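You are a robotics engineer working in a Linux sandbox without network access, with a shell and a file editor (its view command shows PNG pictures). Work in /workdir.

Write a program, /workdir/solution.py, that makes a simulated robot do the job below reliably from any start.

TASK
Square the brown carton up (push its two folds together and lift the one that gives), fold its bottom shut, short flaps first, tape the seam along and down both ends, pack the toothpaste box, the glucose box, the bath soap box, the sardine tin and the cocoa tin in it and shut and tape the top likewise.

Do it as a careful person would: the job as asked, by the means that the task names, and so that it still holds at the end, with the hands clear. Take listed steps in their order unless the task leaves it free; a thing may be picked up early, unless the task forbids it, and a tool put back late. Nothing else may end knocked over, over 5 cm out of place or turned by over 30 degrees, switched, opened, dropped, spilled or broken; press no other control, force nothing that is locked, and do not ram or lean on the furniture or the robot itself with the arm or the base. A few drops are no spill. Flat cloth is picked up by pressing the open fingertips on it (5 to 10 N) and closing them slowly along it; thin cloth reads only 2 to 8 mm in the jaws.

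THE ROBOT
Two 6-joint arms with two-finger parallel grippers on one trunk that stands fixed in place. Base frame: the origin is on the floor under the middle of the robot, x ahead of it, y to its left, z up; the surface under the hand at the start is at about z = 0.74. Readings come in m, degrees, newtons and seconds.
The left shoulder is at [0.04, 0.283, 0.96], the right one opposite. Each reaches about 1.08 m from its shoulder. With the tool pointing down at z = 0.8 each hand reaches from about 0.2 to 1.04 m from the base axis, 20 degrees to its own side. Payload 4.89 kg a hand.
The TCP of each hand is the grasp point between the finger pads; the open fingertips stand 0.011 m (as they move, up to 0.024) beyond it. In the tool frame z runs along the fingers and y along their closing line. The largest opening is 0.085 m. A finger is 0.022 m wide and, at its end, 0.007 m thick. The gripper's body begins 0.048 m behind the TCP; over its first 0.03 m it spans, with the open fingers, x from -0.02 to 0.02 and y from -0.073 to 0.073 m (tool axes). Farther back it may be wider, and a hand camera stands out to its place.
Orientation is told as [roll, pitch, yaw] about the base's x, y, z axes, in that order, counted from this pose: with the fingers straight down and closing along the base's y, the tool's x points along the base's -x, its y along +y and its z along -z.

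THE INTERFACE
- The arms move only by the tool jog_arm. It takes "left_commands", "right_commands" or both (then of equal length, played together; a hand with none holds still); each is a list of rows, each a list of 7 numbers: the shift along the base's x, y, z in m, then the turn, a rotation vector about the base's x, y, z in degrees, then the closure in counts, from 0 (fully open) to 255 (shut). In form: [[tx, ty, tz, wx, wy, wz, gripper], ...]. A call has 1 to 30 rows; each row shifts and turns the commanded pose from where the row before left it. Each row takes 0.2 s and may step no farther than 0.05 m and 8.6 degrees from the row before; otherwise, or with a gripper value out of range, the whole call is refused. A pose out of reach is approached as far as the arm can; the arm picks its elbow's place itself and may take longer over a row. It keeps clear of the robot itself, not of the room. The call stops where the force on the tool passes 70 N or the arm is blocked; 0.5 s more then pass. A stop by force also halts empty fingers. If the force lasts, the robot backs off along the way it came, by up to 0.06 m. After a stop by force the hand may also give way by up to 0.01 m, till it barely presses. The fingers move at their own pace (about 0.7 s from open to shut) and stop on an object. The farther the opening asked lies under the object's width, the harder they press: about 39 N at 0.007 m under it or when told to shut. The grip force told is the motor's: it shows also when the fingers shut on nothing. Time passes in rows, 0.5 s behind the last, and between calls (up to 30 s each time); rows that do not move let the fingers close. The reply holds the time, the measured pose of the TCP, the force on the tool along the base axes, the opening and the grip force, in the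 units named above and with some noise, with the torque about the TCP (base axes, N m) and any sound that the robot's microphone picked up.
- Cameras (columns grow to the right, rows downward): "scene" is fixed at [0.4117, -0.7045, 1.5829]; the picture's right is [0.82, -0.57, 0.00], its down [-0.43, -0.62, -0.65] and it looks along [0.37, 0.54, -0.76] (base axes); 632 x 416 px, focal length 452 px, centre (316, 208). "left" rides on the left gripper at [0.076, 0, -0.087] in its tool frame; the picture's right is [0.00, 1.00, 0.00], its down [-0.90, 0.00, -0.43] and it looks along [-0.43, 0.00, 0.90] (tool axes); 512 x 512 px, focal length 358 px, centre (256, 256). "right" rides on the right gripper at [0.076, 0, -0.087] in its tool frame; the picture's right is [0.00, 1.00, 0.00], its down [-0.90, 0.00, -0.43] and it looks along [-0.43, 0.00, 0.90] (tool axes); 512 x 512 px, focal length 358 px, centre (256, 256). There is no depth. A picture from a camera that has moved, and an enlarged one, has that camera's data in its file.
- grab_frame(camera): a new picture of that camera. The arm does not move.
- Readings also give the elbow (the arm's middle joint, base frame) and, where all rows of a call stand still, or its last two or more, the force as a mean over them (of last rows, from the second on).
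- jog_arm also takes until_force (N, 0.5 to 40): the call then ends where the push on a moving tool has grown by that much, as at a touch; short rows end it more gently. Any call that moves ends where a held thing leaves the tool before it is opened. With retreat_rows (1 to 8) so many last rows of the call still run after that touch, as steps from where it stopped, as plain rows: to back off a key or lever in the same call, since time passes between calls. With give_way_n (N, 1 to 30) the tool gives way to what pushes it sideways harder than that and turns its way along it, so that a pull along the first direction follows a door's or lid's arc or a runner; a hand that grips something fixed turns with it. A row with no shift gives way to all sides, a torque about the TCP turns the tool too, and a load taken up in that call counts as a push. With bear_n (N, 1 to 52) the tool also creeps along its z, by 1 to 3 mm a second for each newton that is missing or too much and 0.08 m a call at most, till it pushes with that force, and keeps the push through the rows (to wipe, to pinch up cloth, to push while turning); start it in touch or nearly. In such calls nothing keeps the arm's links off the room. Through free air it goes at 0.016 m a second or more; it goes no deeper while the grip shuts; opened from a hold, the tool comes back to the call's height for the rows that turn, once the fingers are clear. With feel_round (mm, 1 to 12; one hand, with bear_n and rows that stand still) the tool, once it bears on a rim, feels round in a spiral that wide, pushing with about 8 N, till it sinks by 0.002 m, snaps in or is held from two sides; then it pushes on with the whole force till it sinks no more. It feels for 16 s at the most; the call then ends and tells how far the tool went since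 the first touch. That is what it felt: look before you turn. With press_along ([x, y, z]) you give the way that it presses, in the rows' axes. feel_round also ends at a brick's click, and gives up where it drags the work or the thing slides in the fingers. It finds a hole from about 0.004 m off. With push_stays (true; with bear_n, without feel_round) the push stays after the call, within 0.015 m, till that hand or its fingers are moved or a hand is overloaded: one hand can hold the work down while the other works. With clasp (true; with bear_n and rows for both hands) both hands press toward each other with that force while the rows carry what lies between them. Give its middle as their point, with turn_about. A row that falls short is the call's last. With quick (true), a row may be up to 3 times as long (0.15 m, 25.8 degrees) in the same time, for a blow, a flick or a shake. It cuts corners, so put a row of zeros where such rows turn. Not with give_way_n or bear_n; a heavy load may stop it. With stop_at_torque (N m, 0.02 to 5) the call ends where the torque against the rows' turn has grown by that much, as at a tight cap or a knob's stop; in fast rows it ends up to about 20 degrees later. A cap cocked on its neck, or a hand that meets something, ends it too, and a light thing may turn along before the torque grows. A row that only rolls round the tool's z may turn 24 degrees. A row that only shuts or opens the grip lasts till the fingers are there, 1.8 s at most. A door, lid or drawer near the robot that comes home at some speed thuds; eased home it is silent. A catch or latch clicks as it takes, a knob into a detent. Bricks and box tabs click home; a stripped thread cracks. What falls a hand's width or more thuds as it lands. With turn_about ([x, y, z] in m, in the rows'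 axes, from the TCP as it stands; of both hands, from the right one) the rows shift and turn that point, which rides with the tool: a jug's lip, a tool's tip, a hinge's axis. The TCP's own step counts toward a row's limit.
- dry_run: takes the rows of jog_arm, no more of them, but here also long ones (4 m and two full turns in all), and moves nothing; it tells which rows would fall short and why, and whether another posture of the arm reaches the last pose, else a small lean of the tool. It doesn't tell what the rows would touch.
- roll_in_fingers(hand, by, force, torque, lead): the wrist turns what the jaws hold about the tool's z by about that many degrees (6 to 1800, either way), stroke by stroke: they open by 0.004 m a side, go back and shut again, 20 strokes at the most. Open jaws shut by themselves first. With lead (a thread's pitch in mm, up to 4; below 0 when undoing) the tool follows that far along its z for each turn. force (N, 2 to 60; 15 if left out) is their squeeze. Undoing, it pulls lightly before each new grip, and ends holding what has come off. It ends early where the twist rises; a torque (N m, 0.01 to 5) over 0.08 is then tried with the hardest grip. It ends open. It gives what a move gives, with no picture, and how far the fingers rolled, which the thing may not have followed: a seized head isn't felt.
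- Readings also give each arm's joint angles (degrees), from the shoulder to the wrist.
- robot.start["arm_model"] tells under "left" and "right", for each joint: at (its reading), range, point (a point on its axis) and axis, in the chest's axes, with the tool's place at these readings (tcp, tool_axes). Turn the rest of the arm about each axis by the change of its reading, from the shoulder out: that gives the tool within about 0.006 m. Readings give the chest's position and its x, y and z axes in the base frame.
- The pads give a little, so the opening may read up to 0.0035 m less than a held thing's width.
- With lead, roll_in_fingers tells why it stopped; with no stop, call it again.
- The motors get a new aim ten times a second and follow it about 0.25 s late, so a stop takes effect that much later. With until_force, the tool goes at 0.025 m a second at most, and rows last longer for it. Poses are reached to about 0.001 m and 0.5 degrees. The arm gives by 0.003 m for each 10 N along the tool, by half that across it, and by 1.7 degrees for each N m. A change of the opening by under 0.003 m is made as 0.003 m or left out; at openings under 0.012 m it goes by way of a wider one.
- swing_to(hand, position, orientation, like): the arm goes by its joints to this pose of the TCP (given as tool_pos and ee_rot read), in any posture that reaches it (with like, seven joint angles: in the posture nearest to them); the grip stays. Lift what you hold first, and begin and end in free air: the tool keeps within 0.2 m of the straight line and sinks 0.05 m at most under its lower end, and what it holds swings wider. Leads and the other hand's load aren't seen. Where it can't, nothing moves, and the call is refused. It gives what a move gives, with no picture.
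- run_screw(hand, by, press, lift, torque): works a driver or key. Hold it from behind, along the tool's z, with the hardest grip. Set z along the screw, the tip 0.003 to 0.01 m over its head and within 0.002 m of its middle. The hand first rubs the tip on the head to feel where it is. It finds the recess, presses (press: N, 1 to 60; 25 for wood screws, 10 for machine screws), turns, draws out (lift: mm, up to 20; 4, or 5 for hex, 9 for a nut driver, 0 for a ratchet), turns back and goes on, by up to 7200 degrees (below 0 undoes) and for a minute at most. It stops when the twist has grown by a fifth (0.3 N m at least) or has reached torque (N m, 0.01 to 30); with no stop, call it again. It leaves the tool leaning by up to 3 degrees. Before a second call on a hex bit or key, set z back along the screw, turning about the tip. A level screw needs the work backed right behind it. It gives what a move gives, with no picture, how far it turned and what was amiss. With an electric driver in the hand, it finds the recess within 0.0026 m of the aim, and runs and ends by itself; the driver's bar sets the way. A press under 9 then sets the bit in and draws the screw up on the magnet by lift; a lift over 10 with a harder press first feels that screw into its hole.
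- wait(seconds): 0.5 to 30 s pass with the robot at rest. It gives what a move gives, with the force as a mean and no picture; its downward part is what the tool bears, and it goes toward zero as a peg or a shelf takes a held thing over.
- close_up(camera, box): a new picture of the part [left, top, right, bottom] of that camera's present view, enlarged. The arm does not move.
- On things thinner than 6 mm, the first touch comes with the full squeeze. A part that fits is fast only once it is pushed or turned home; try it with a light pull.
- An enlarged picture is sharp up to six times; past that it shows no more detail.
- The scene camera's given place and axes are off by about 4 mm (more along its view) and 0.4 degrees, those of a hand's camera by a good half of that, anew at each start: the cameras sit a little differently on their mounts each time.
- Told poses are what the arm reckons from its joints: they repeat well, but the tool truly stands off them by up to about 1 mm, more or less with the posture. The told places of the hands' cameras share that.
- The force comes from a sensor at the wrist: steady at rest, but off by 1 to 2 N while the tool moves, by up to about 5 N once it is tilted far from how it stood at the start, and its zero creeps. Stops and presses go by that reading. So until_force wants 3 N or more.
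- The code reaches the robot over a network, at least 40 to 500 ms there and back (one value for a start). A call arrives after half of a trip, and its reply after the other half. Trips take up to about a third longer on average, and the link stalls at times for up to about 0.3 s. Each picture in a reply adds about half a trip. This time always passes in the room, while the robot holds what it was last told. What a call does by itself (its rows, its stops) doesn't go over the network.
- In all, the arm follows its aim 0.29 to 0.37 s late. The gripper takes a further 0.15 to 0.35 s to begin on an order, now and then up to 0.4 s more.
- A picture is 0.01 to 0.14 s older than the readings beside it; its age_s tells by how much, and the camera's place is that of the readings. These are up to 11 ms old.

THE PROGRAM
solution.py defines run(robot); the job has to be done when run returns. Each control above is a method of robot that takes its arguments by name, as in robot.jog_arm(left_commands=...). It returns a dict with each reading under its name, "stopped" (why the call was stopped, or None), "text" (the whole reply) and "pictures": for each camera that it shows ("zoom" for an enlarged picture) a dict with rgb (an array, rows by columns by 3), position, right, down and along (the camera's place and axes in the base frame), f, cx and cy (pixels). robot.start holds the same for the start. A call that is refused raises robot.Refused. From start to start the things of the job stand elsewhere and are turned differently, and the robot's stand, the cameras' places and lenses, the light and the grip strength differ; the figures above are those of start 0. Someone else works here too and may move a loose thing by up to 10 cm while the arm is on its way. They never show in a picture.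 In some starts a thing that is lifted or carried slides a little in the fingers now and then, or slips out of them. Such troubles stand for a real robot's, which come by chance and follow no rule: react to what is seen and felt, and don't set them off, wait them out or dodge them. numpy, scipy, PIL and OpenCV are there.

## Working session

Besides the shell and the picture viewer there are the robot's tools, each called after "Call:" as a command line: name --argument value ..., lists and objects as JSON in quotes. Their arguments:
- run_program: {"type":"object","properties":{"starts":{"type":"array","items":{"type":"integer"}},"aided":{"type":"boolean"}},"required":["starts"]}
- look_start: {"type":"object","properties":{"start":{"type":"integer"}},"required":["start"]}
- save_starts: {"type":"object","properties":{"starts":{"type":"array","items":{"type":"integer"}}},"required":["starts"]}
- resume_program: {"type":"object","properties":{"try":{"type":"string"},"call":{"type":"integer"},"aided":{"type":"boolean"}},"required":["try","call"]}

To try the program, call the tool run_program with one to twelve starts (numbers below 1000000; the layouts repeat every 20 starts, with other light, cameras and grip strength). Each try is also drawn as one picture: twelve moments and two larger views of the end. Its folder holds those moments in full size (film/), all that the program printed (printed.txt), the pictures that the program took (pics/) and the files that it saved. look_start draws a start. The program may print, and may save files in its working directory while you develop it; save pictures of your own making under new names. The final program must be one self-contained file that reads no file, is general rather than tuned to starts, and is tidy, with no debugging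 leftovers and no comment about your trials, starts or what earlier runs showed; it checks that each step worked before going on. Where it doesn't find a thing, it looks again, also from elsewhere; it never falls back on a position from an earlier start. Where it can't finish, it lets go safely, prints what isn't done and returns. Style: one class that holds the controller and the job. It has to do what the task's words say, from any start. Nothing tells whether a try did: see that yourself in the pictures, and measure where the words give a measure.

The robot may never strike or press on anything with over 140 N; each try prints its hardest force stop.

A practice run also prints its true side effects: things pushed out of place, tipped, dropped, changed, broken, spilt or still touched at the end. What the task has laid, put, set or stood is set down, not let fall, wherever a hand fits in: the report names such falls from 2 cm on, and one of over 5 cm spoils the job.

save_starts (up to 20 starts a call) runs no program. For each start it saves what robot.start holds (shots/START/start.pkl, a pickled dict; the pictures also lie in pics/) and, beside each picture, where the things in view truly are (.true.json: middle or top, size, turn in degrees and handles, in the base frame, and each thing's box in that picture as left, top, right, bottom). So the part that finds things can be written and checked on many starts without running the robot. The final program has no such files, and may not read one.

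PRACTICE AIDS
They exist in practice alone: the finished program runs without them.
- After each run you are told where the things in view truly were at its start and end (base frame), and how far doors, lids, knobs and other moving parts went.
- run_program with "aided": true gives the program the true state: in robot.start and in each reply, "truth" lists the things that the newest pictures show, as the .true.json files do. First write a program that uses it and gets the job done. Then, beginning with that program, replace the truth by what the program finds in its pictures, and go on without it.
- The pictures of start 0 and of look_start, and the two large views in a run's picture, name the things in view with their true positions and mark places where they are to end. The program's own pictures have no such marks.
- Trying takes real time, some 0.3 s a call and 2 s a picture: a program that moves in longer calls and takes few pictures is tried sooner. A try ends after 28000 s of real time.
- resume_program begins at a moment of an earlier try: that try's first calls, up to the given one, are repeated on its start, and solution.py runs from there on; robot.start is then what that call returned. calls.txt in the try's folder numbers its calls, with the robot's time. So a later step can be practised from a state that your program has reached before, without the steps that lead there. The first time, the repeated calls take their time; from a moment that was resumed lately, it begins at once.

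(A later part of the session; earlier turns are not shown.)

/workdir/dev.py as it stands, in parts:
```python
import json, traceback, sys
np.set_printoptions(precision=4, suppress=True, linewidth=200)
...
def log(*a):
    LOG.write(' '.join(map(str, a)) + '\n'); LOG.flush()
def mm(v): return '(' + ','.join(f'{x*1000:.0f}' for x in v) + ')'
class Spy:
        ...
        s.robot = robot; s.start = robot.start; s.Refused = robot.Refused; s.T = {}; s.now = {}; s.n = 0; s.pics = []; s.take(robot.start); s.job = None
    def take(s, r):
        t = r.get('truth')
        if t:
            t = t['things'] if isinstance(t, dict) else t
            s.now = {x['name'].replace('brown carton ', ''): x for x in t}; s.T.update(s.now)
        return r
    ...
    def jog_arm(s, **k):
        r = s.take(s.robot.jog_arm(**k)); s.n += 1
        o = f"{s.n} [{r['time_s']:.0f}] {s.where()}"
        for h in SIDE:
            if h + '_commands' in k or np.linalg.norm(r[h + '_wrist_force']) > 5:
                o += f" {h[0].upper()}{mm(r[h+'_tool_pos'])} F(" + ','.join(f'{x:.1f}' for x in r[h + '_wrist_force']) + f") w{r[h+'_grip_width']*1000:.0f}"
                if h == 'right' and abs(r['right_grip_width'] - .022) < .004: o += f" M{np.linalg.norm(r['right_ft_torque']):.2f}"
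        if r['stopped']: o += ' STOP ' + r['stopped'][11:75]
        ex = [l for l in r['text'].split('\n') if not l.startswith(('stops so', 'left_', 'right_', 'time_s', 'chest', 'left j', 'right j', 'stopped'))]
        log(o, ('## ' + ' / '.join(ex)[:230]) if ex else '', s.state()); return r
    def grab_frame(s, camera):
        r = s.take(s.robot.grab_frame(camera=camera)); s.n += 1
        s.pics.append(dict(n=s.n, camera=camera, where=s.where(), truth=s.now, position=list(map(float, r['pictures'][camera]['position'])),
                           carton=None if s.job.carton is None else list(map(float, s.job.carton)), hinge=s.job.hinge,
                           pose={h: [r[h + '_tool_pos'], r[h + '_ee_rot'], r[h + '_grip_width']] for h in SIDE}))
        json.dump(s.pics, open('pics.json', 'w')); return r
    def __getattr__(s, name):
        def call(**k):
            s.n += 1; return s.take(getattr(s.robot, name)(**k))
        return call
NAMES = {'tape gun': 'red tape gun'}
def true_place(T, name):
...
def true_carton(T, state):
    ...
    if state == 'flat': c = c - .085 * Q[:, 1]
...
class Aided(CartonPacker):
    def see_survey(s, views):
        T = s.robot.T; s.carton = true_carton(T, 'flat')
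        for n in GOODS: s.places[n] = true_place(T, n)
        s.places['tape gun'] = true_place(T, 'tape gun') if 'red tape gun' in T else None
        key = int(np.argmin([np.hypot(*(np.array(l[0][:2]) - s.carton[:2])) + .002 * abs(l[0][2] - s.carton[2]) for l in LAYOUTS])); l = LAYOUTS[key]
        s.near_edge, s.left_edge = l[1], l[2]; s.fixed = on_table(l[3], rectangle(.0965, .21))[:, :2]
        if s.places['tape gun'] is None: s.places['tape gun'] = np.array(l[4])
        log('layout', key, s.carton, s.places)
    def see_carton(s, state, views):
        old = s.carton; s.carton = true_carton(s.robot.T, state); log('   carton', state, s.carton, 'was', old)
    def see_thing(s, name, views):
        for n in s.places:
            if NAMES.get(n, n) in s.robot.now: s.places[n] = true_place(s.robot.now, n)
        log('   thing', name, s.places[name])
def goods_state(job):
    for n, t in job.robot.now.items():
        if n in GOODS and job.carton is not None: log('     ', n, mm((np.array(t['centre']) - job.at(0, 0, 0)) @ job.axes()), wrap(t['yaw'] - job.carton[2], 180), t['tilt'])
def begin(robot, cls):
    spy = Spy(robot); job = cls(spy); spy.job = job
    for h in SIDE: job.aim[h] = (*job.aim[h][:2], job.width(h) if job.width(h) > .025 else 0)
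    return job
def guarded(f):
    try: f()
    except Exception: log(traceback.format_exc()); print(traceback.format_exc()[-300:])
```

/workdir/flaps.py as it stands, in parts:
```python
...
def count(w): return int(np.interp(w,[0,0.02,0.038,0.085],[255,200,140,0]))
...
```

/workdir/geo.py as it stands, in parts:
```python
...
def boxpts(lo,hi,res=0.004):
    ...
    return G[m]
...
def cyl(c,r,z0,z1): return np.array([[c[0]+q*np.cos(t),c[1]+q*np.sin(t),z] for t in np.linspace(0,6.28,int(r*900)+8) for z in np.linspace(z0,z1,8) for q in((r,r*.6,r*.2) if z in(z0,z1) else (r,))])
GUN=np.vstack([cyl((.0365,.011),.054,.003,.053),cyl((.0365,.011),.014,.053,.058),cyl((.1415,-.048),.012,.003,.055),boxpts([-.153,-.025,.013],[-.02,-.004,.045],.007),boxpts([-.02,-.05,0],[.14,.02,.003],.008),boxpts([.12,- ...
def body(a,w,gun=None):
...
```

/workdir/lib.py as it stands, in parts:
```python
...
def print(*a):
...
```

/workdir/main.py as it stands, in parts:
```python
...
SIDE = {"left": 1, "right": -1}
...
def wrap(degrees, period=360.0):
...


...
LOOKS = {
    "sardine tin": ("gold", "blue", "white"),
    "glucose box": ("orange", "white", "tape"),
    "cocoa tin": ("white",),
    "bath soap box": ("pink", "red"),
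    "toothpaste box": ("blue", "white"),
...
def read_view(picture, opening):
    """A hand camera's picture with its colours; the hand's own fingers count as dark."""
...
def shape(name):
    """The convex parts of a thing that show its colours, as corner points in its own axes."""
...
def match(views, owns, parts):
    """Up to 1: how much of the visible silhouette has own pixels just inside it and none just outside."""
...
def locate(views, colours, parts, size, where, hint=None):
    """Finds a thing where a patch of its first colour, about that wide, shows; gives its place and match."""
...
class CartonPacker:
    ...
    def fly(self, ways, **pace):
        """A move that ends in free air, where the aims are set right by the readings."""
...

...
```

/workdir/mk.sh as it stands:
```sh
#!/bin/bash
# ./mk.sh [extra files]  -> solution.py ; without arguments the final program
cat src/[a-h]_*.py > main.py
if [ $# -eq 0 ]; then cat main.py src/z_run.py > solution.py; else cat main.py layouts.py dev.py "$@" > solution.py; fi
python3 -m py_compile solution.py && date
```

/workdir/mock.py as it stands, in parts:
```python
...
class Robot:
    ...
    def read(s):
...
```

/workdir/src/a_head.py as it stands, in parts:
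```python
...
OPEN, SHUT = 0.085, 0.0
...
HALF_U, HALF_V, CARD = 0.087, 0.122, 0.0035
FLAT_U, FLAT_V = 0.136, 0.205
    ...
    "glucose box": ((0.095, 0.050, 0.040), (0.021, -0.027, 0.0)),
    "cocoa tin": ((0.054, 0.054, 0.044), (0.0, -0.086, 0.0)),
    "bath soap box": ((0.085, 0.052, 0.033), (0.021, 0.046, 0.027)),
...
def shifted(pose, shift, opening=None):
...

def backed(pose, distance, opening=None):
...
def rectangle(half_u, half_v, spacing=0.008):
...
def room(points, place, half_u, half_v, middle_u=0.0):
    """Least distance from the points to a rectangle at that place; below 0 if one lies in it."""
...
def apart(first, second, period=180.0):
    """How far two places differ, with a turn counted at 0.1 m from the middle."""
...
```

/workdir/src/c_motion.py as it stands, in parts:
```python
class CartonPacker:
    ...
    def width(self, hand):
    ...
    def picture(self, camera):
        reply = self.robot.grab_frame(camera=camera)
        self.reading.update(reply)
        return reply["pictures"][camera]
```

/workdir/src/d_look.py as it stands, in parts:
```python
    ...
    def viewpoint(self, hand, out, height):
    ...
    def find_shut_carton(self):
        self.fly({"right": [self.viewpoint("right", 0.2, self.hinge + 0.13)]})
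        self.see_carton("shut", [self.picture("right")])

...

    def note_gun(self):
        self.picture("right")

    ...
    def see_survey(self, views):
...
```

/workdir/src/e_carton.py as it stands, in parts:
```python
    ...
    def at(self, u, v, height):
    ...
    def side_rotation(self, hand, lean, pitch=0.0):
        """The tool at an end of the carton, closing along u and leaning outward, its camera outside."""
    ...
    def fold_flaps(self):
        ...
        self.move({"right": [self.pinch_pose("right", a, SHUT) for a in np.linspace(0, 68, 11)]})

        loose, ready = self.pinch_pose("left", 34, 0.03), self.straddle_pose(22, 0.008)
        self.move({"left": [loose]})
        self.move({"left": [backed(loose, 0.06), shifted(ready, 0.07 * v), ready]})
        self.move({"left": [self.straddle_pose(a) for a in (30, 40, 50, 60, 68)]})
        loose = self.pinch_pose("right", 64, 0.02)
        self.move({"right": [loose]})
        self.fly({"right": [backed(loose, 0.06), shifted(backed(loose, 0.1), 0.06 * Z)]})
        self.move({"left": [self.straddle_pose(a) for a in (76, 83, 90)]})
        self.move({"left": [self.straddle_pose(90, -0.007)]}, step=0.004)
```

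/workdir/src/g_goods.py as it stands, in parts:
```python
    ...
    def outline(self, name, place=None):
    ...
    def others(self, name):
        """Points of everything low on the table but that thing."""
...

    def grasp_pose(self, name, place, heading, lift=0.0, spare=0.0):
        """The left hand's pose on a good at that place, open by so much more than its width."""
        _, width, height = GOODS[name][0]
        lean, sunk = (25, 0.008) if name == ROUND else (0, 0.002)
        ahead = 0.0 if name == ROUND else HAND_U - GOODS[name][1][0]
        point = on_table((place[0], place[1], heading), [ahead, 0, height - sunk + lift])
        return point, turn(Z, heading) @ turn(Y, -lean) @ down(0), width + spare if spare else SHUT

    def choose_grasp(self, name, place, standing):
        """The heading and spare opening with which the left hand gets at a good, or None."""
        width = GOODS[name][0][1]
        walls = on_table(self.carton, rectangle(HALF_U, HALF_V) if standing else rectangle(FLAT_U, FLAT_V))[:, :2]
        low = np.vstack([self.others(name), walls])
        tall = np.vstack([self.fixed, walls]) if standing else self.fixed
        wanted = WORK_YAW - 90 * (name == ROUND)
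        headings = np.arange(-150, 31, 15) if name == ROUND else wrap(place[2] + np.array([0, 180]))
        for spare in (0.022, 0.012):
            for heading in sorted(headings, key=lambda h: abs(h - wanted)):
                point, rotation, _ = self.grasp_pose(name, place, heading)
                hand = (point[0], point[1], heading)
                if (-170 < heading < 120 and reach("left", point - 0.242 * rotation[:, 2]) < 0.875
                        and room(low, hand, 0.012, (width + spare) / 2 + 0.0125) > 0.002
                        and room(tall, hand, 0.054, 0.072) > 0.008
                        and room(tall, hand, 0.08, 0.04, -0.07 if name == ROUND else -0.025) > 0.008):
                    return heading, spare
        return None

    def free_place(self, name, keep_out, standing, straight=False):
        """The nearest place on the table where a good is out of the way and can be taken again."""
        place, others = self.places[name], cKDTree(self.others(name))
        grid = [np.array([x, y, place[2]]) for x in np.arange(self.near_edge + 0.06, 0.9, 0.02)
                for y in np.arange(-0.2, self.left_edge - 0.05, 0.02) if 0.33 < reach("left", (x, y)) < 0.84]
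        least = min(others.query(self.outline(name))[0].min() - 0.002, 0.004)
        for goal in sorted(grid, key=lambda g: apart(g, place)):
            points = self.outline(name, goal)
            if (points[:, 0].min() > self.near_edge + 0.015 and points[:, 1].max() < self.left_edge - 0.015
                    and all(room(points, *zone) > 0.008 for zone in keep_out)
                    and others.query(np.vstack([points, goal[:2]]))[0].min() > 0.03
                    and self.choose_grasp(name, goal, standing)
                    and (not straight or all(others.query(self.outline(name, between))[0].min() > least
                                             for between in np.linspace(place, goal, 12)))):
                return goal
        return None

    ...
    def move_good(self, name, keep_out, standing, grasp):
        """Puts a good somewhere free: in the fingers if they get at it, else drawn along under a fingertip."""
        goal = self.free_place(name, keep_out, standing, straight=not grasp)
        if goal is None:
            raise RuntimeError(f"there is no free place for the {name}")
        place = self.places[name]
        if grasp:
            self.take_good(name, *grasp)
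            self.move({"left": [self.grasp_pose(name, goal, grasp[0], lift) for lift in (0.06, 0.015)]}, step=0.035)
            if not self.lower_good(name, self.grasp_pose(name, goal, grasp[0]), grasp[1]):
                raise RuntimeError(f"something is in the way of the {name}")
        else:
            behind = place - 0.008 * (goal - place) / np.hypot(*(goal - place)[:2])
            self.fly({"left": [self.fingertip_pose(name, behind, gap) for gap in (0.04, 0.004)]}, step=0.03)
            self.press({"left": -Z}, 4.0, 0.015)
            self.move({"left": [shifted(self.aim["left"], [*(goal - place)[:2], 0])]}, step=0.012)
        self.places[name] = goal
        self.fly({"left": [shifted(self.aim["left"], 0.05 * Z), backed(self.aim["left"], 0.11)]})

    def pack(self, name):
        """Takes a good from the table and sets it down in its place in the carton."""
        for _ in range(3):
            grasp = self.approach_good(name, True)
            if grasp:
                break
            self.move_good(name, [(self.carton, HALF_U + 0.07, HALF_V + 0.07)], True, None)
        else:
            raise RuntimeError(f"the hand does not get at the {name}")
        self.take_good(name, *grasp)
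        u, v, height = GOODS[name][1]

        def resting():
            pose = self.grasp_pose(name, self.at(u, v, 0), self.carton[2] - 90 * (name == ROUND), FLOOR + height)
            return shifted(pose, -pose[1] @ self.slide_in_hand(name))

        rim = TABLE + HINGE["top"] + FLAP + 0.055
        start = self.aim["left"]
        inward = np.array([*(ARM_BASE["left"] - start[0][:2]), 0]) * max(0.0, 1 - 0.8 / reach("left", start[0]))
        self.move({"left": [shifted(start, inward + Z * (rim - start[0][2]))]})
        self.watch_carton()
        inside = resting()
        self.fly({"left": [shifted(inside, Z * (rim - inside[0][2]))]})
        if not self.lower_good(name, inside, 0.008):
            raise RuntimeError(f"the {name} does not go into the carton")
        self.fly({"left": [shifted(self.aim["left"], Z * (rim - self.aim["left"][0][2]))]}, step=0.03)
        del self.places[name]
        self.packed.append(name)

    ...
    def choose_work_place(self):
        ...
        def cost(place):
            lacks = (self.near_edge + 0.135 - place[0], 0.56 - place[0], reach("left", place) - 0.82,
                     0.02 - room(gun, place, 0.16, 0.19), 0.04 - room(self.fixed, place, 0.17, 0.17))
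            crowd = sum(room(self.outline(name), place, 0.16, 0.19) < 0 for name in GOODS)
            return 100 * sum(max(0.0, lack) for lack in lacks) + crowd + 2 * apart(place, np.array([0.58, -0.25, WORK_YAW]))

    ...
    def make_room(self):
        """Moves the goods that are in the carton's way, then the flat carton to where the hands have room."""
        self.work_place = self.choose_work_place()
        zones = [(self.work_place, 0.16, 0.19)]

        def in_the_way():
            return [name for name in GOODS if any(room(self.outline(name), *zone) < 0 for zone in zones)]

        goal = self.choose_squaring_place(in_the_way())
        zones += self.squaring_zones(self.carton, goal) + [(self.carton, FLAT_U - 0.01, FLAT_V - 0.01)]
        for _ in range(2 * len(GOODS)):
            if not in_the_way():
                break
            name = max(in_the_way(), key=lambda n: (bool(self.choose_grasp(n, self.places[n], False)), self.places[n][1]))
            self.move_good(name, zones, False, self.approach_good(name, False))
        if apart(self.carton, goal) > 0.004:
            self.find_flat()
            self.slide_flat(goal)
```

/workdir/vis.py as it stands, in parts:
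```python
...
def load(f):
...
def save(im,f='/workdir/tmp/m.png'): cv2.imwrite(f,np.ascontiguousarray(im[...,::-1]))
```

```bash
cd /workdir; python3 - <<'EOF'
def sub(f,a,b,c=1):
    t=open(f).read(); assert t.count(a)>=1,(f,a); open(f,'w').write(t.replace(a,b) if c==0 else t.replace(a,b,c))
sub('geo.py',"boxpts([-.02,-.05,0],[.14,.02,.003],.008)","boxpts([-.02,-.05,0],[.10,.02,.003],.008),boxpts([.10,-.055,0],[.135,-.02,.003],.008)")
sub('src/g_goods.py',"lean, sunk = (25, 0.008) if","lean, sunk = (19, 0.003) if")
sub('src/a_head.py',"(0.0, -0.086, 0.0)","(0.0, -0.084, 0.0)")
sub('src/g_goods.py',"0.04 - room(self.fixed, place, 0.17, 0.17))","0.02 - room(self.fixed, place, 0.14, 0.13))")
sub('src/g_goods.py',"""        goal = self.free_place(name, keep_out, standing, straight=not grasp)
""","""        goal = self.free_place(name, keep_out if grasp else [], standing, straight=not grasp)
""")
sub('src/g_goods.py',"""        for goal in sorted(grid, key=lambda g: apart(g, place)):
            points = self.outline(name, goal)
            if (points[:, 0].min() > self.near_edge + 0.015 and points[:, 1].max() < self.left_edge - 0.015
                    and all(room(points, *zone) > 0.008 for zone in keep_out)
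                    and others.query(np.vstack([points, goal[:2]]))[0].min() > 0.03
""","""        for goal in sorted(grid, key=lambda g: apart(g, place)):
            points = self.outline(name, goal)
            if (points[:, 0].min() > self.near_edge + 0.015 and points[:, 1].max() < self.left_edge - 0.015
                    and all(room(points, *zone) > 0.008 for zone in keep_out + [self.carton_zone(standing, 0.03)])
                    and others.query(np.vstack([points, goal[:2]]))[0].min() > (0.012 if straight else 0.03)
""")
sub('src/g_goods.py',"""    def grasp_pose(""","""    def carton_zone(self, standing, margin=0.0):
        half_u, half_v = (HALF_U, HALF_V) if standing else (FLAT_U, FLAT_V)
        return self.carton, half_u + margin, half_v + margin

    def grasp_pose(""")
sub('src/g_goods.py',"rectangle(HALF_U, HALF_V) if standing else rectangle(FLAT_U, FLAT_V))","rectangle(*self.carton_zone(standing)[1:]))")
sub('src/g_goods.py',"[(self.carton, HALF_U + 0.07, HALF_V + 0.07)], True, None","[], True, None")
sub('src/g_goods.py'," + [(self.carton, FLAT_U - 0.01, FLAT_V - 0.01)]","")
sub('src/e_carton.py',"""        self.fly({"right": [backed(loose, 0.06), shifted(backed(loose, 0.1), 0.06 * Z)]})""",
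"""        self.fly({"right": [backed(loose, 0.04), (self.at(-0.03, -0.19, self.hinge + 0.11), self.side_rotation("right", 30), OPEN)]})""")
sub('src/d_look.py',"""self.viewpoint("right", 0.2, self.hinge + 0.13)""","""self.viewpoint("right", 0.18, self.hinge + 0.11)""")
EOF
./mk.sh;  OMP_NUM_THREADS=1 python3 mock.py; ls runs/019_start14/pics | head -30
```

```text
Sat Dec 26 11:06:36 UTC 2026
0 t=590 calls=259 edge 0.51 work [ 0.65 -0.14] bath[0.03 0.04] coco[0.145 0.23 ] flat[-0.04   0.04   4.288] sard-drag[-0.106  0.075]
1 t=559 calls=242 edge 0.46 work [ 0.59 -0.2 ] flat[-0.02 -0.02  0.  ] gluc-drag[-0.044  0.026]
2 t=573 calls=257 edge 0.36 work [ 0.56 -0.23] coco[-0.005  0.083] bath[0.037 0.208] gluc[0.032 0.045]
3 t=560 calls=254 edge 0.36 work [ 0.56 -0.23] gluc[0.028 0.057] bath[-0.07   0.023] flat[-0.04  0.04  0.  ]
4 t=535 calls=236 edge 0.36 work [ 0.56 -0.23] flat[-0.02  0.    0.  ]
5 t=524 calls=230 edge 0.46 work [ 0.6  -0.19] 
6 t=540 calls=236 edge 0.46 work [ 0.6  -0.19] toot-drag[-0.081  0.024]
7 t=551 calls=244 edge 0.41 work [ 0.56 -0.23] gluc[-0.     0.077] bath-drag[-0.066  0.014]
8 t=562 calls=250 edge 0.51 work [ 0.64 -0.15] bath[-0.091  0.241] flat[-0.04  0.02  0.  ] toot-drag[-0.041  0.037]
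9 t=520 calls=230 edge 0.46 work [ 0.59 -0.2 ] 
10 t=524 calls=230 edge 0.37 work [ 0.56 -0.23] 
11 t=553 calls=248 edge 0.51 work [ 0.64 -0.15] gluc[0.022 0.268] coco[0.173 0.03 ]
12 t=535 calls=235 edge 0.46 work [ 0.59 -0.21] toot-drag[-0.008  0.012]
13 t=533 calls=231 edge 0.42 work [ 0.56 -0.23] 
14 t=518 calls=228 edge 0.41 work [ 0.56 -0.23] 
15 t=596 calls=268 edge 0.46 work [ 0.6  -0.19] sard[-0.009  0.036] gluc[0.045 0.032] coco[0.116 0.148] flat[-0.02   0.02   8.466] toot-drag[-0.1    0.061]
16 t=528 calls=230 edge 0.36 work [ 0.56 -0.23] 
17 t=544 calls=236 edge 0.36 work [ 0.56 -0.23] flat[ 0.   -0.04  0.  ]
18 t=580 calls=255 edge 0.46 work [ 0.6  -0.19] coco[0.007 0.266] gluc-drag[0.029 0.035] flat[-0.04   0.02  12.458] toot-drag[-0.084  0.046]
19 t=523 calls=231 edge 0.36 work [ 0.56 -0.23] 
flat square_up:542 R gun 2 3@8 4@3
flat square_up:569 L coco 1 2@16
top approach_good:866 L reach 1 4@14
000_left.json
000_left.png
000_right.json
000_right.png
000_scene.json
000_scene.png
002_left.json
002_left.png
003_right.json
003_right.png
005_left.json
005_left.png
006_right.json
006_right.png
009_left.json
009_left.png
011_left.json
011_left.png
014_left.json
014_left.png
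016_left.json
016_left.png
019_left.json
019_left.png
```

```bash
cd /workdir; cat > sub.py <<'EOF'
def sub(f,a,b):
    t=open(f).read(); assert t.count(a)==1,(f,a,t.count(a)); open(f,'w').write(t.replace(a,b))
EOF
python3 - <<'EOF'
from sub import sub
sub('src/c_motion.py','''        return reply["pictures"][camera]''','''        return read_view(reply["pictures"][camera], self.width(camera))''')
sub('src/d_look.py','''    def note_gun(self):''','''    def see_thing(self, name, views):
        place, quality = locate(views, LOOKS[name], shape(name), 0.05, self.on_the_table, self.places[name])
        self.match[name] = quality
        if quality < 0.6:
            raise RuntimeError(f"the {name} is not seen")
        self.places[name] = place

    def note_gun(self):''')
t=open('dev.py').read()
a=t.index("    def see_survey(s, views):"); b=t.index("def goods_state")
t=t[:a]+'''    def see_survey(s, views):
        super().see_survey(views); T = s.robot.T
        log('   survey', s.near_edge, s.left_edge, 'flat', s.carton, ' '.join(f"{n[:4]}{err(T, n, p)}{s.match[n]:.2f}" for n, p in s.places.items()))
    def see_carton(s, state, views):
        old = s.carton; s.carton = true_carton(s.robot.T, state); log('   carton', state, s.carton, 'was', old)
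    def see_thing(s, name, views):
        try: super().see_thing(name, views)
        finally: log('   thing', name, s.places[name], err(s.robot.T, name, s.places[name]), f'{s.match[name]:.2f}')
    def watch_carton(s): super().watch_carton(); goods_state(s)
    def find_carton(s, state): super().find_carton(state); state == 'top' and goods_state(s)
def err(T, n, p):
    if NAMES.get(n, n) not in T: return '?'
    t = true_place(T, n); return mm([p[0] - t[0], p[1] - t[1], 0 if 'cocoa' in n else wrap(p[2] - t[2], 360 if 'gun' in n else 180) / 1000])
'''+t[b:]
t=t.replace("import json, traceback, sys","import json, traceback, sys, pickle, base64, zlib")
t=t.replace("""    def take(s, r):
""","""    def dump(s):
        with open('states.pkl', 'ab') as f: pickle.dump((s.n, {k: v for k, v in s.job.__dict__.items() if k not in ('robot', 'reading', 'fixed')}, s.T), f)
        if len(s.job.fixed): np.save('fixed.npy', s.job.fixed)
    def take(s, r):
""")
t=t.replace("        r = s.take(s.robot.jog_arm(**k)); s.n += 1","        s.dump(); r = s.take(s.robot.jog_arm(**k)); s.n += 1")
t=t.replace("        r = s.take(s.robot.grab_frame(camera=camera)); s.n += 1","        s.dump(); r = s.take(s.robot.grab_frame(camera=camera)); s.n += 1")
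t=t.replace("            s.n += 1; return","            s.dump(); s.n += 1; return")
a=t.index("def begin("); b=t.index("def guarded")
t=t[:a]+'''def begin(robot, cls, state=None):
    spy = Spy(robot); job = cls(spy); spy.job = job
    if state:
        spy.n, d, T = pickle.loads(zlib.decompress(base64.b64decode(state))); job.__dict__.update(d); spy.T = {**T, **spy.T}
    return job
'''+t[b:]
open('dev.py','w').write(t)
open('layouts.py','w').write('STATE = None\n')
EOF
cat > res.py <<'EOF'
# res.py rundir call -> layouts.py holding the job's state after that call
import sys,pickle,base64,zlib,numpy as np,glob
D=glob.glob(f'runs/{sys.argv[1]}*')[0]; n=int(sys.argv[2]); f=open(D+'/states.pkl','rb')
while True:
    k,d,T=pickle.load(f)
    if k==n: break
d['fixed']=np.load(D+'/fixed.npy')
open('layouts.py','w').write('STATE = %r\n'%base64.b64encode(zlib.compress(pickle.dumps((k,d,T)))).decode())
print(D,k); print([l for l in open(D+'/calls.txt') if l.split()[0].rstrip(':.')==str(n)][:1])
EOF
cat > x_full.py <<'EOF'
def run(robot):
    guarded(begin(robot, Aided).run)
EOF
./mk.sh x_full.py; head -5 runs/018_start7/calls.txt
```

```text
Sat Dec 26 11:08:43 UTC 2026
1 3.8 s jog_arm
2 5.8 s jog_arm
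3 7.1 s jog_arm
4 8.1 s jog_arm
5 9.2 s jog_arm
```

Call:
run_program --starts '[0,14,7,2]' --aided true

```text
start 0: the program ran to its end; ended at 2 s after 2 calls; force stops 0; side effects: none; picture: runs/020_start0/film.png
truly, at the start (base frame, m): brown carton middle [0.796, -0.198, 0.742], turned -94.0 degrees; toothpaste box middle [0.631, 0.265, 0.757], turned -163.0 degrees; brown carton inside top [0.751, -0.195, 0.828], turned -94.0 degrees; glucose box middle [0.604, 0.146, 0.76], turned 138.0 degrees; bath soap box middle [0.756, 0.022, 0.756], turned 104.0 degrees; sardine tin middle [0.952, 0.068, 0.753], turned 103.0 degrees; cocoa tin middle [0.582, -0.067, 0.762], turned -87.0 degrees; brown carton front bottom flap middle [0.702, -0.192, 0.742], turned to 0.0 degrees (shut 90.0, open 0.0); brown carton left bottom flap middle [0.708, -0.157, 0.749], turned to 0.0 degrees (shut 90.0, open 0.0); brown carton back bottom flap middle [0.69, -0.361, 0.752], turned to 0.0 degrees (shut 90.0, open 0.0); brown carton right bottom flap middle [0.691, -0.396, 0.745], turned to -0.0 degrees (shut 90.0, open 0.0); brown carton left wall middle [0.798, -0.163, 0.749], turned to 2.0 degrees (shut 90.0, open 0.0); brown carton back wall middle [0.784, -0.368, 0.752], turned to 178.0 degrees (shut 90.0, open 0.0)
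truly, at the end (base frame, m): brown carton middle [0.796, -0.198, 0.742], turned -94.0 degrees; toothpaste box middle [0.631, 0.265, 0.757], turned -163.0 degrees; brown carton inside top [0.751, -0.195, 0.828], turned -94.0 degrees; glucose box middle [0.604, 0.146, 0.76], turned 138.0 degrees; bath soap box middle [0.756, 0.022, 0.756], turned 104.0 degrees; sardine tin middle [0.952, 0.068, 0.753], turned 103.0 degrees; cocoa tin middle [0.582, -0.067, 0.762], turned -87.0 degrees
truly, parts that move: brown carton front bottom flap turns from 90 (shut) to 0 (open) degrees: 0 at the start, 0 to 0 on the way, 0 at the end; brown carton left bottom flap turns from 90 (shut) to 0 (open) degrees: 0 at the start, 0 to 0 on the way, 0 at the end; brown carton back bottom flap turns from 90 (shut) to 0 (open) degrees: 0 at the start, 0 to 0 on the way, 0 at the end; brown carton right bottom flap turns from 90 (shut) to 0 (open) degrees: -0 at the start, -0 to -0 on the way, -0 at the end; brown carton left wall turns from 90 (shut) to 0 (open) degrees: 2 at the start, 2 to 2 on the way, 2 at the end; brown carton back wall turns from 90 (shut) to 0 (open) degrees: 178 at the start, 178 to 178 on the way, 178 at the end
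~~~~^^^^^^
  File "solution.py", line 429, in picture
    reply = self.robot.grab_frame(camera=camera)
  File "solution.py", line 1098, in grab_frame
    pose={h: [r[h + '_tool_pos'], r[h + '_ee_rot'], r[h + '_grip_width']] for h in SIDE}))
              ~^^^^^^^^^^^^^^^^^
KeyError: 'left_tool_pos'

start 14: the program ran to its end; ended at 2 s after 2 calls; force stops 0; side effects: none; picture: runs/020_start14/film.png
truly, at the start (base frame, m): brown carton middle [0.584, -0.165, 0.742], turned -103.0 degrees; toothpaste box middle [0.846, 0.114, 0.757], turned -51.0 degrees; brown carton inside top [0.54, -0.155, 0.828], turned -103.0 degrees; glucose box middle [0.664, 0.054, 0.76], turned -87.0 degrees; bath soap box middle [0.566, 0.109, 0.756], turned 87.0 degrees; sardine tin middle [0.654, 0.213, 0.753], turned -69.0 degrees; cocoa tin middle [0.446, 0.071, 0.762], turned 60.0 degrees; brown carton back wall middle [0.547, -0.33, 0.752], turned to 178.0 degrees (shut 90.0, open 0.0); brown carton back bottom flap middle [0.455, -0.31, 0.752], turned to 0.0 degrees (shut 90.0, open 0.0); brown carton back top flap middle [0.638, -0.351, 0.752], turned to 0.0 degrees (shut 90.0, open 0.0); brown carton front bottom flap middle [0.492, -0.144, 0.742], turned to 0.0 degrees (shut 90.0, open 0.0); brown carton left wall middle [0.591, -0.13, 0.749], turned to 2.0 degrees (shut 90.0, open 0.0); brown carton front top flap middle [0.675, -0.185, 0.742], turned to 0.0 degrees (shut 90.0, open 0.0); brown carton left bottom flap middle [0.504, -0.111, 0.749], turned to 0.0 degrees (shut 90.0, open 0.0); brown carton left top flap middle [0.679, -0.15, 0.749], turned to 0.0 degrees (shut 90.0, open 0.0)
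truly, at the end (base frame, m): brown carton middle [0.584, -0.165, 0.742], turned -103.0 degrees; toothpaste box middle [0.846, 0.114, 0.757], turned -51.0 degrees; brown carton inside top [0.54, -0.155, 0.828], turned -103.0 degrees; glucose box middle [0.664, 0.054, 0.76], turned -87.0 degrees; bath soap box middle [0.566, 0.109, 0.756], turned 87.0 degrees; sardine tin middle [0.654, 0.213, 0.753], turned -69.0 degrees; cocoa tin middle [0.446, 0.071, 0.762], turned 60.0 degrees
truly, parts that move: brown carton back wall turns from 90 (shut) to 0 (open) degrees: 178 at the start, 178 to 178 on the way, 178 at the end; brown carton back bottom flap turns from 90 (shut) to 0 (open) degrees: 0 at the start, 0 to 0 on the way, 0 at the end; brown carton back top flap turns from 90 (shut) to 0 (open) degrees: 0 at the start, 0 to 0 on the way, 0 at the end; brown carton front bottom flap turns from 90 (shut) to 0 (open) degrees: 0 at the start, 0 to 0 on the way, 0 at the end; brown carton left wall turns from 90 (shut) to 0 (open) degrees: 2 at the start, 2 to 2 on the way, 2 at the end; brown carton front top flap turns from 90 (shut) to 0 (open) degrees: 0 at the start, 0 to 0 on the way, 0 at the end; brown carton left bottom flap turns from 90 (shut) to 0 (open) degrees: 0 at the start, 0 to 0 on the way, 0 at the end; brown carton left top flap turns from 90 (shut) to 0 (open) degrees: 0 at the start, 0 to 0 on the way, 0 at the end
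~~~~^^^^^^
  File "solution.py", line 429, in picture
    reply = self.robot.grab_frame(camera=camera)
  File "solution.py", line 1098, in grab_frame
    pose={h: [r[h + '_tool_pos'], r[h + '_ee_rot'], r[h + '_grip_width']] for h in SIDE}))
              ~^^^^^^^^^^^^^^^^^
KeyError: 'left_tool_pos'

start 7: the program ran to its end; ended at 3 s after 2 calls; force stops 0; side effects: none; picture: runs/020_start7/film.png
truly, at the start (base frame, m): brown carton middle [0.61, -0.265, 0.742], turned -90.0 degrees; toothpaste box middle [0.79, 0.049, 0.757], turned -100.0 degrees; brown carton inside top [0.565, -0.265, 0.828], turned -90.0 degrees; glucose box middle [0.561, -0.033, 0.76], turned 63.0 degrees; bath soap box middle [0.789, -0.092, 0.756], turned -105.0 degrees; sardine tin middle [0.673, 0.141, 0.753], turned 118.0 degrees; cocoa tin middle [0.467, 0.069, 0.762], turned 11.0 degrees; brown carton back bottom flap middle [0.516, -0.435, 0.752], turned to 0.0 degrees (shut 90.0, open 0.0); brown carton right bottom flap middle [0.52, -0.47, 0.745], turned to -0.0 degrees (shut 90.0, open 0.0); brown carton back wall middle [0.61, -0.435, 0.752], turned to 178.0 degrees (shut 90.0, open 0.0); brown carton front bottom flap middle [0.516, -0.265, 0.742], turned to 0.0 degrees (shut 90.0, open 0.0); brown carton left bottom flap middle [0.52, -0.23, 0.749], turned to 0.0 degrees (shut 90.0, open 0.0); brown carton back top flap middle [0.704, -0.435, 0.752], turned to 0.0 degrees (shut 90.0, open 0.0); brown carton left wall middle [0.61, -0.23, 0.749], turned to 2.0 degrees (shut 90.0, open 0.0); brown carton left top flap middle [0.7, -0.23, 0.749], turned to 0.0 degrees (shut 90.0, open 0.0); brown carton front top flap middle [0.704, -0.265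, 0.742], turned to 0.0 degrees (shut 90.0, open 0.0)
truly, at the end (base frame, m): brown carton middle [0.61, -0.265, 0.742], turned -90.0 degrees; toothpaste box middle [0.79, 0.049, 0.757], turned -100.0 degrees; brown carton inside top [0.565, -0.265, 0.828], turned -90.0 degrees; glucose box middle [0.561, -0.033, 0.76], turned 63.0 degrees; bath soap box middle [0.789, -0.092, 0.756], turned -105.0 degrees; sardine tin middle [0.673, 0.141, 0.753], turned 118.0 degrees; cocoa tin middle [0.467, 0.069, 0.762], turned 11.0 degrees
truly, parts that move: brown carton back bottom flap turns from 90 (shut) to 0 (open) degrees: 0 at the start, 0 to 0 on the way, 0 at the end; brown carton right bottom flap turns from 90 (shut) to 0 (open) degrees: -0 at the start, -0 to -0 on the way, -0 at the end; brown carton back wall turns from 90 (shut) to 0 (open) degrees: 178 at the start, 178 to 178 on the way, 178 at the end; brown carton front bottom flap turns from 90 (shut) to 0 (open) degrees: 0 at the start, 0 to 0 on the way, 0 at the end; brown carton left bottom flap turns from 90 (shut) to 0 (open) degrees: 0 at the start, 0 to 0 on the way, 0 at the end; brown carton back top flap turns from 90 (shut) to 0 (open) degrees: 0 at the start, 0 to 0 on the way, 0 at the end; brown carton left wall turns from 90 (shut) to 0 (open) degrees: 2 at the start, 2 to 2 on the way, 2 at the end; brown carton left top flap turns from 90 (shut) to 0 (open) degrees: 0 at the start, 0 to 0 on the way, 0 at the end
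~~~~^^^^^^
  File "solution.py", line 429, in picture
    reply = self.robot.grab_frame(camera=camera)
  File "solution.py", line 1098, in grab_frame
    pose={h: [r[h + '_tool_pos'], r[h + '_ee_rot'], r[h + '_grip_width']] for h in SIDE}))
              ~^^^^^^^^^^^^^^^^^
KeyError: 'left_tool_pos'

start 2: the program ran to its end; ended at 2 s after 2 calls; force stops 0; side effects: none; picture: runs/020_start2/film.png
truly, at the start (base frame, m): brown carton middle [0.532, -0.261, 0.742], turned -97.0 degrees; toothpaste box middle [0.693, 0.116, 0.757], turned -11.0 degrees; brown carton inside top [0.488, -0.255, 0.828], turned -97.0 degrees; glucose box middle [0.687, -0.085, 0.76], turned -41.0 degrees; bath soap box middle [0.502, -0.07, 0.756], turned -82.0 degrees; sardine tin middle [0.466, 0.06, 0.753], turned -57.0 degrees; cocoa tin middle [0.585, -0.065, 0.762], turned -73.0 degrees; brown carton back wall middle [0.512, -0.429, 0.752], turned to 178.0 degrees (shut 90.0, open 0.0); brown carton back top flap middle [0.605, -0.441, 0.752], turned to 0.0 degrees (shut 90.0, open 0.0); brown carton back bottom flap middle [0.419, -0.418, 0.752], turned to 0.0 degrees (shut 90.0, open 0.0); brown carton front top flap middle [0.625, -0.272, 0.742], turned to 0.0 degrees (shut 90.0, open 0.0); brown carton front bottom flap middle [0.439, -0.249, 0.742], turned to 0.0 degrees (shut 90.0, open 0.0); brown carton left wall middle [0.536, -0.226, 0.749], turned to 2.0 degrees (shut 90.0, open 0.0); brown carton left top flap middle [0.626, -0.237, 0.749], turned to 0.0 degrees (shut 90.0, open 0.0); brown carton left bottom flap middle [0.447, -0.215, 0.749], turned to 0.0 degrees (shut 90.0, open 0.0); red tape gun middle [0.611, -0.732, 0.769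], turned 11.0 degrees
truly, at the end (base frame, m): brown carton middle [0.532, -0.261, 0.742], turned -97.0 degrees; toothpaste box middle [0.693, 0.116, 0.757], turned -11.0 degrees; brown carton inside top [0.488, -0.255, 0.828], turned -97.0 degrees; glucose box middle [0.687, -0.085, 0.76], turned -41.0 degrees; bath soap box middle [0.502, -0.07, 0.756], turned -82.0 degrees; sardine tin middle [0.466, 0.06, 0.753], turned -57.0 degrees; cocoa tin middle [0.585, -0.065, 0.762], turned -73.0 degrees
truly, parts that move: brown carton back wall turns from 90 (shut) to 0 (open) degrees: 178 at the start, 178 to 178 on the way, 178 at the end; brown carton back top flap turns from 90 (shut) to 0 (open) degrees: 0 at the start, 0 to 0 on the way, 0 at the end; brown carton back bottom flap turns from 90 (shut) to 0 (open) degrees: 0 at the start, 0 to 0 on the way, 0 at the end; brown carton front top flap turns from 90 (shut) to 0 (open) degrees: 0 at the start, 0 to 0 on the way, 0 at the end; brown carton front bottom flap turns from 90 (shut) to 0 (open) degrees: 0 at the start, 0 to 0 on the way, 0 at the end; brown carton left wall turns from 90 (shut) to 0 (open) degrees: 2 at the start, 2 to 2 on the way, 2 at the end; brown carton left top flap turns from 90 (shut) to 0 (open) degrees: 0 at the start, 0 to 0 on the way, 0 at the end; brown carton left bottom flap turns from 90 (shut) to 0 (open) degrees: 0 at the start, 0 to 0 on the way, 0 at the end
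~~~~^^^^^^
  File "solution.py", line 429, in picture
    reply = self.robot.grab_frame(camera=camera)
  File "solution.py", line 1098, in grab_frame
    pose={h: [r[h + '_tool_pos'], r[h + '_ee_rot'], r[h + '_grip_width']] for h in SIDE}))
              ~^^^^^^^^^^^^^^^^^
KeyError: 'left_tool_pos'
```

```bash
cd /workdir; python3 - <<'EOF'
from sub import sub
sub('dev.py',"pose={h: [r[h + '_tool_pos'], r[h + '_ee_rot'], r[h + '_grip_width']] for h in SIDE}))","pose={h: [list(map(float, s.job.reading[h + '_tool_pos'])), list(map(float, s.job.reading[h + '_ee_rot'])), float(s.job.width(h))] for h in SIDE}))")
sub('src/c_motion.py','''        reply = self.robot.grab_frame(camera=camera)
        self.reading.update(reply)
        return read_view(reply["pictures"][camera], self.width(camera))''','''        return read_view(self.robot.grab_frame(camera=camera)["pictures"][camera], self.width(camera))''')
EOF
./mk.sh x_full.py; cat runs/020_start0/log.txt | head -5; cat runs/020_start0/calls.txt; grep -n "def \|text\]" lib.py | head -40; grep -h "STOP\|stopped" runs/01[2-8]*/log.txt | head -8
```

```text
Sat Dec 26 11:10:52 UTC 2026
1 [2] survey:441 L(449,110,1240) F(-0.7,-0.9,-0.7) w85 R(450,-450,1240) F(0.4,0.4,-0.2) w85  C(796,-198,742)y-4t0
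Traceback (most recent call last):
  File "solution.py", line 1136, in guarded
    try: f()
         ~^^
1 2.1 s jog_arm
2 2.2 s grab_frame
6:def rpy(r,p,y): return Rot.from_euler('xyz',[r,p,y],degrees=True).as_matrix()@R0
7:def turn(ax,deg): return Rot.from_rotvec(np.asarray(ax,float)*np.radians(deg)).as_matrix()
8:def unit(v): v=np.asarray(v,float); return v/np.linalg.norm(v)
9:def frame(z,y):
12:def print(*a):
16:    def __init__(s,robot):
21:    def take(s,r):
28:    def pose(s,h): return np.array(s.r[h+'_tool_pos']), rpy(*s.r[h+'_ee_rot'])
29:    def rows(s,ways,v,w):
40:    def go(s,left=None,right=None,v=0.045,w=8,log='',**kw):
52:    def log(s,tag,hands=('left','right'),cur=None,r=None):
65:    def pic(s,c): return s.take(s.robot.grab_frame(camera=c))['pictures'][c]
66:    def zoom(s,c,box): return s.take(s.robot.close_up(camera=c,box=[int(b) for b in box]))['pictures']['zoom']
67:    def look_at(s,p,size=0.25,cam='scene'):
74:    def state(s,tag='',only=None):
81:    def wait(s,t): r=s.take(s.robot.wait(seconds=t)); s.log('wait',r=r); return r
[154.1] lift |R [ 0.5845 -0.7227  0.9966] e[ -1   0 -21] 0d F[-0.3,0.2,0.5] M[-0.01,-0.01,-0.04] w0.0 STOP stopped in row 5 (right hand): the held thing left the tool; ## heard: thud
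[192.4] top -0.02 |R [ 0.6111 -0.4682  1.1164] e[ -2 -22  27] 9d F[0.4,-3.5,0.8] M[-0.35,0.35,0.04] w0.0283 STOP stopped in row 5 (right hand): the force on the tool passed  ## heard: rip
[192.4]  |L [ 0.6156 -0.2031  0.9536] F[-0.2,0.5,4.2] M[-0.08,-0.01,0.06] w0.0268 STOP stopped in row 5 (right hand): the force on the tool passed  ## heard: rip
[239.1] down |R [ 0.5864 -0.7188  0.7679] e[ 0  0 10] 1d F[-0.1,0.3,-1.8] STOP stopped in row 5 (right hand): the force on the tool changed
```

```bash
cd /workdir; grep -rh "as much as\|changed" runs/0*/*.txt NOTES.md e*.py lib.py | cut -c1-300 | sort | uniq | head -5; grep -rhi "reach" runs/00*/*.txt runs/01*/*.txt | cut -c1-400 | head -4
```

```text
[12.1] push | R p[ 0.6088 -0.5559  0.764 ] err[ -0.8 -30.3   0. ] 0.1d F[0.6, -1.0, -0.5] M[-0.05, 0.09, -0.03] w0.0379 STOP stopped in row 7 (right hand): the force on the tool changed by as much as was asked; the  ## stopped in row 7 (right hand): the force on the tool changed by as much as was as
[239.1] down |R [ 0.5864 -0.7188  0.7679] e[ 0  0 10] 1d F[-0.1,0.3,-1.8] STOP stopped in row 5 (right hand): the force on the tool changed
[4.6] table L | L p[0.5866 0.056  0.7867] err[ 0.1 -0.2 34.1] 0.2d F[0.9, 0.2, 1.6] M[-0.03, 0.07, -0.01] w0.0 STOP stopped in row 1 (left hand): the force on the tool changed by as much as was asked; the commanded pose now lies on the row's line, as far along as the tool got ## stopped in row 1 (le
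[5.8] push |R [ 0.6091 -0.5581  0.7637] e[  0 -33   0] 0d F[0.5,-1.0,-0.4] STOP stopped in row 6 (right hand): the force on the tool changed
[6.3] table L | L p[ 0.6103 -0.1251  0.7627] err[ 0.8 -0.1 10.7] 0.2d F[0.2, 0.3, 1.6] M[-0.01, -0.01, 0.01] w0.0389 STOP stopped in row 1 (left hand): the force on the tool changed by as much as was asked; the c ## stopped in row 1 (left hand): the force on the tool changed by as much as was asked;
[246.2] near |L [ 0.6294 -0.0764  1.0081] e[ 28 108 129] 12d F[-0.8,0.1,-1.1] |R [ 0.6049 -0.6076  0.9907] e[ -9 -94 112] 30d F[-1.5,-0.3,0.7] ## right hand out of reach, approached as far as the arm can: row 9 (row 9: joint 6 at its end (1 is at the shoulder); short by 0.012 m and 7.0 degrees)
[247.7] clasp |L [ 0.6314 -0.098   1.0072] e[ 28 117 128] 12d F[-0.8,0.3,-1.2] |R [ 0.6029 -0.594   0.991 ] e[  -9 -111  112] 31d F[-0.8,-0.3,0.0] ## right hand out of reach, approached as far as the arm can: row 3 (row 3: joint 6 at its end (1 is at the shoulder); short by 0.009 m and 1.0 degrees)
[249.2] turn |L [ 0.6286 -0.0833  1.0415] e[ 26 103 204] 79d F[-0.9,-0.3,-1.3] |R [ 0.5982 -0.5872  1.0248] e[  -5 -133  187] 99d F[-1.1,-0.1,0.0] ## right hand out of reach, approached as far as the arm can: row 3 (row 3: joint 6 at its end (1 is at the shoulder); short by 0.009 m and 1.0 degrees)
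[254.8] back |L [ 0.6239 -0.0574  1.0351] e[ 27 103 203] 56d F[-3.4,1.1,-1.0] |R [ 0.5928 -0.6141  1.019 ] e[  -4 -134  187] 70d F[0.4,-1.4,2.3] ## right hand out of reach, approached as far as the arm can: row 10 (row 10: the arm can't take that pose from this posture; short by 0.001 m and 6.0 degrees)
```

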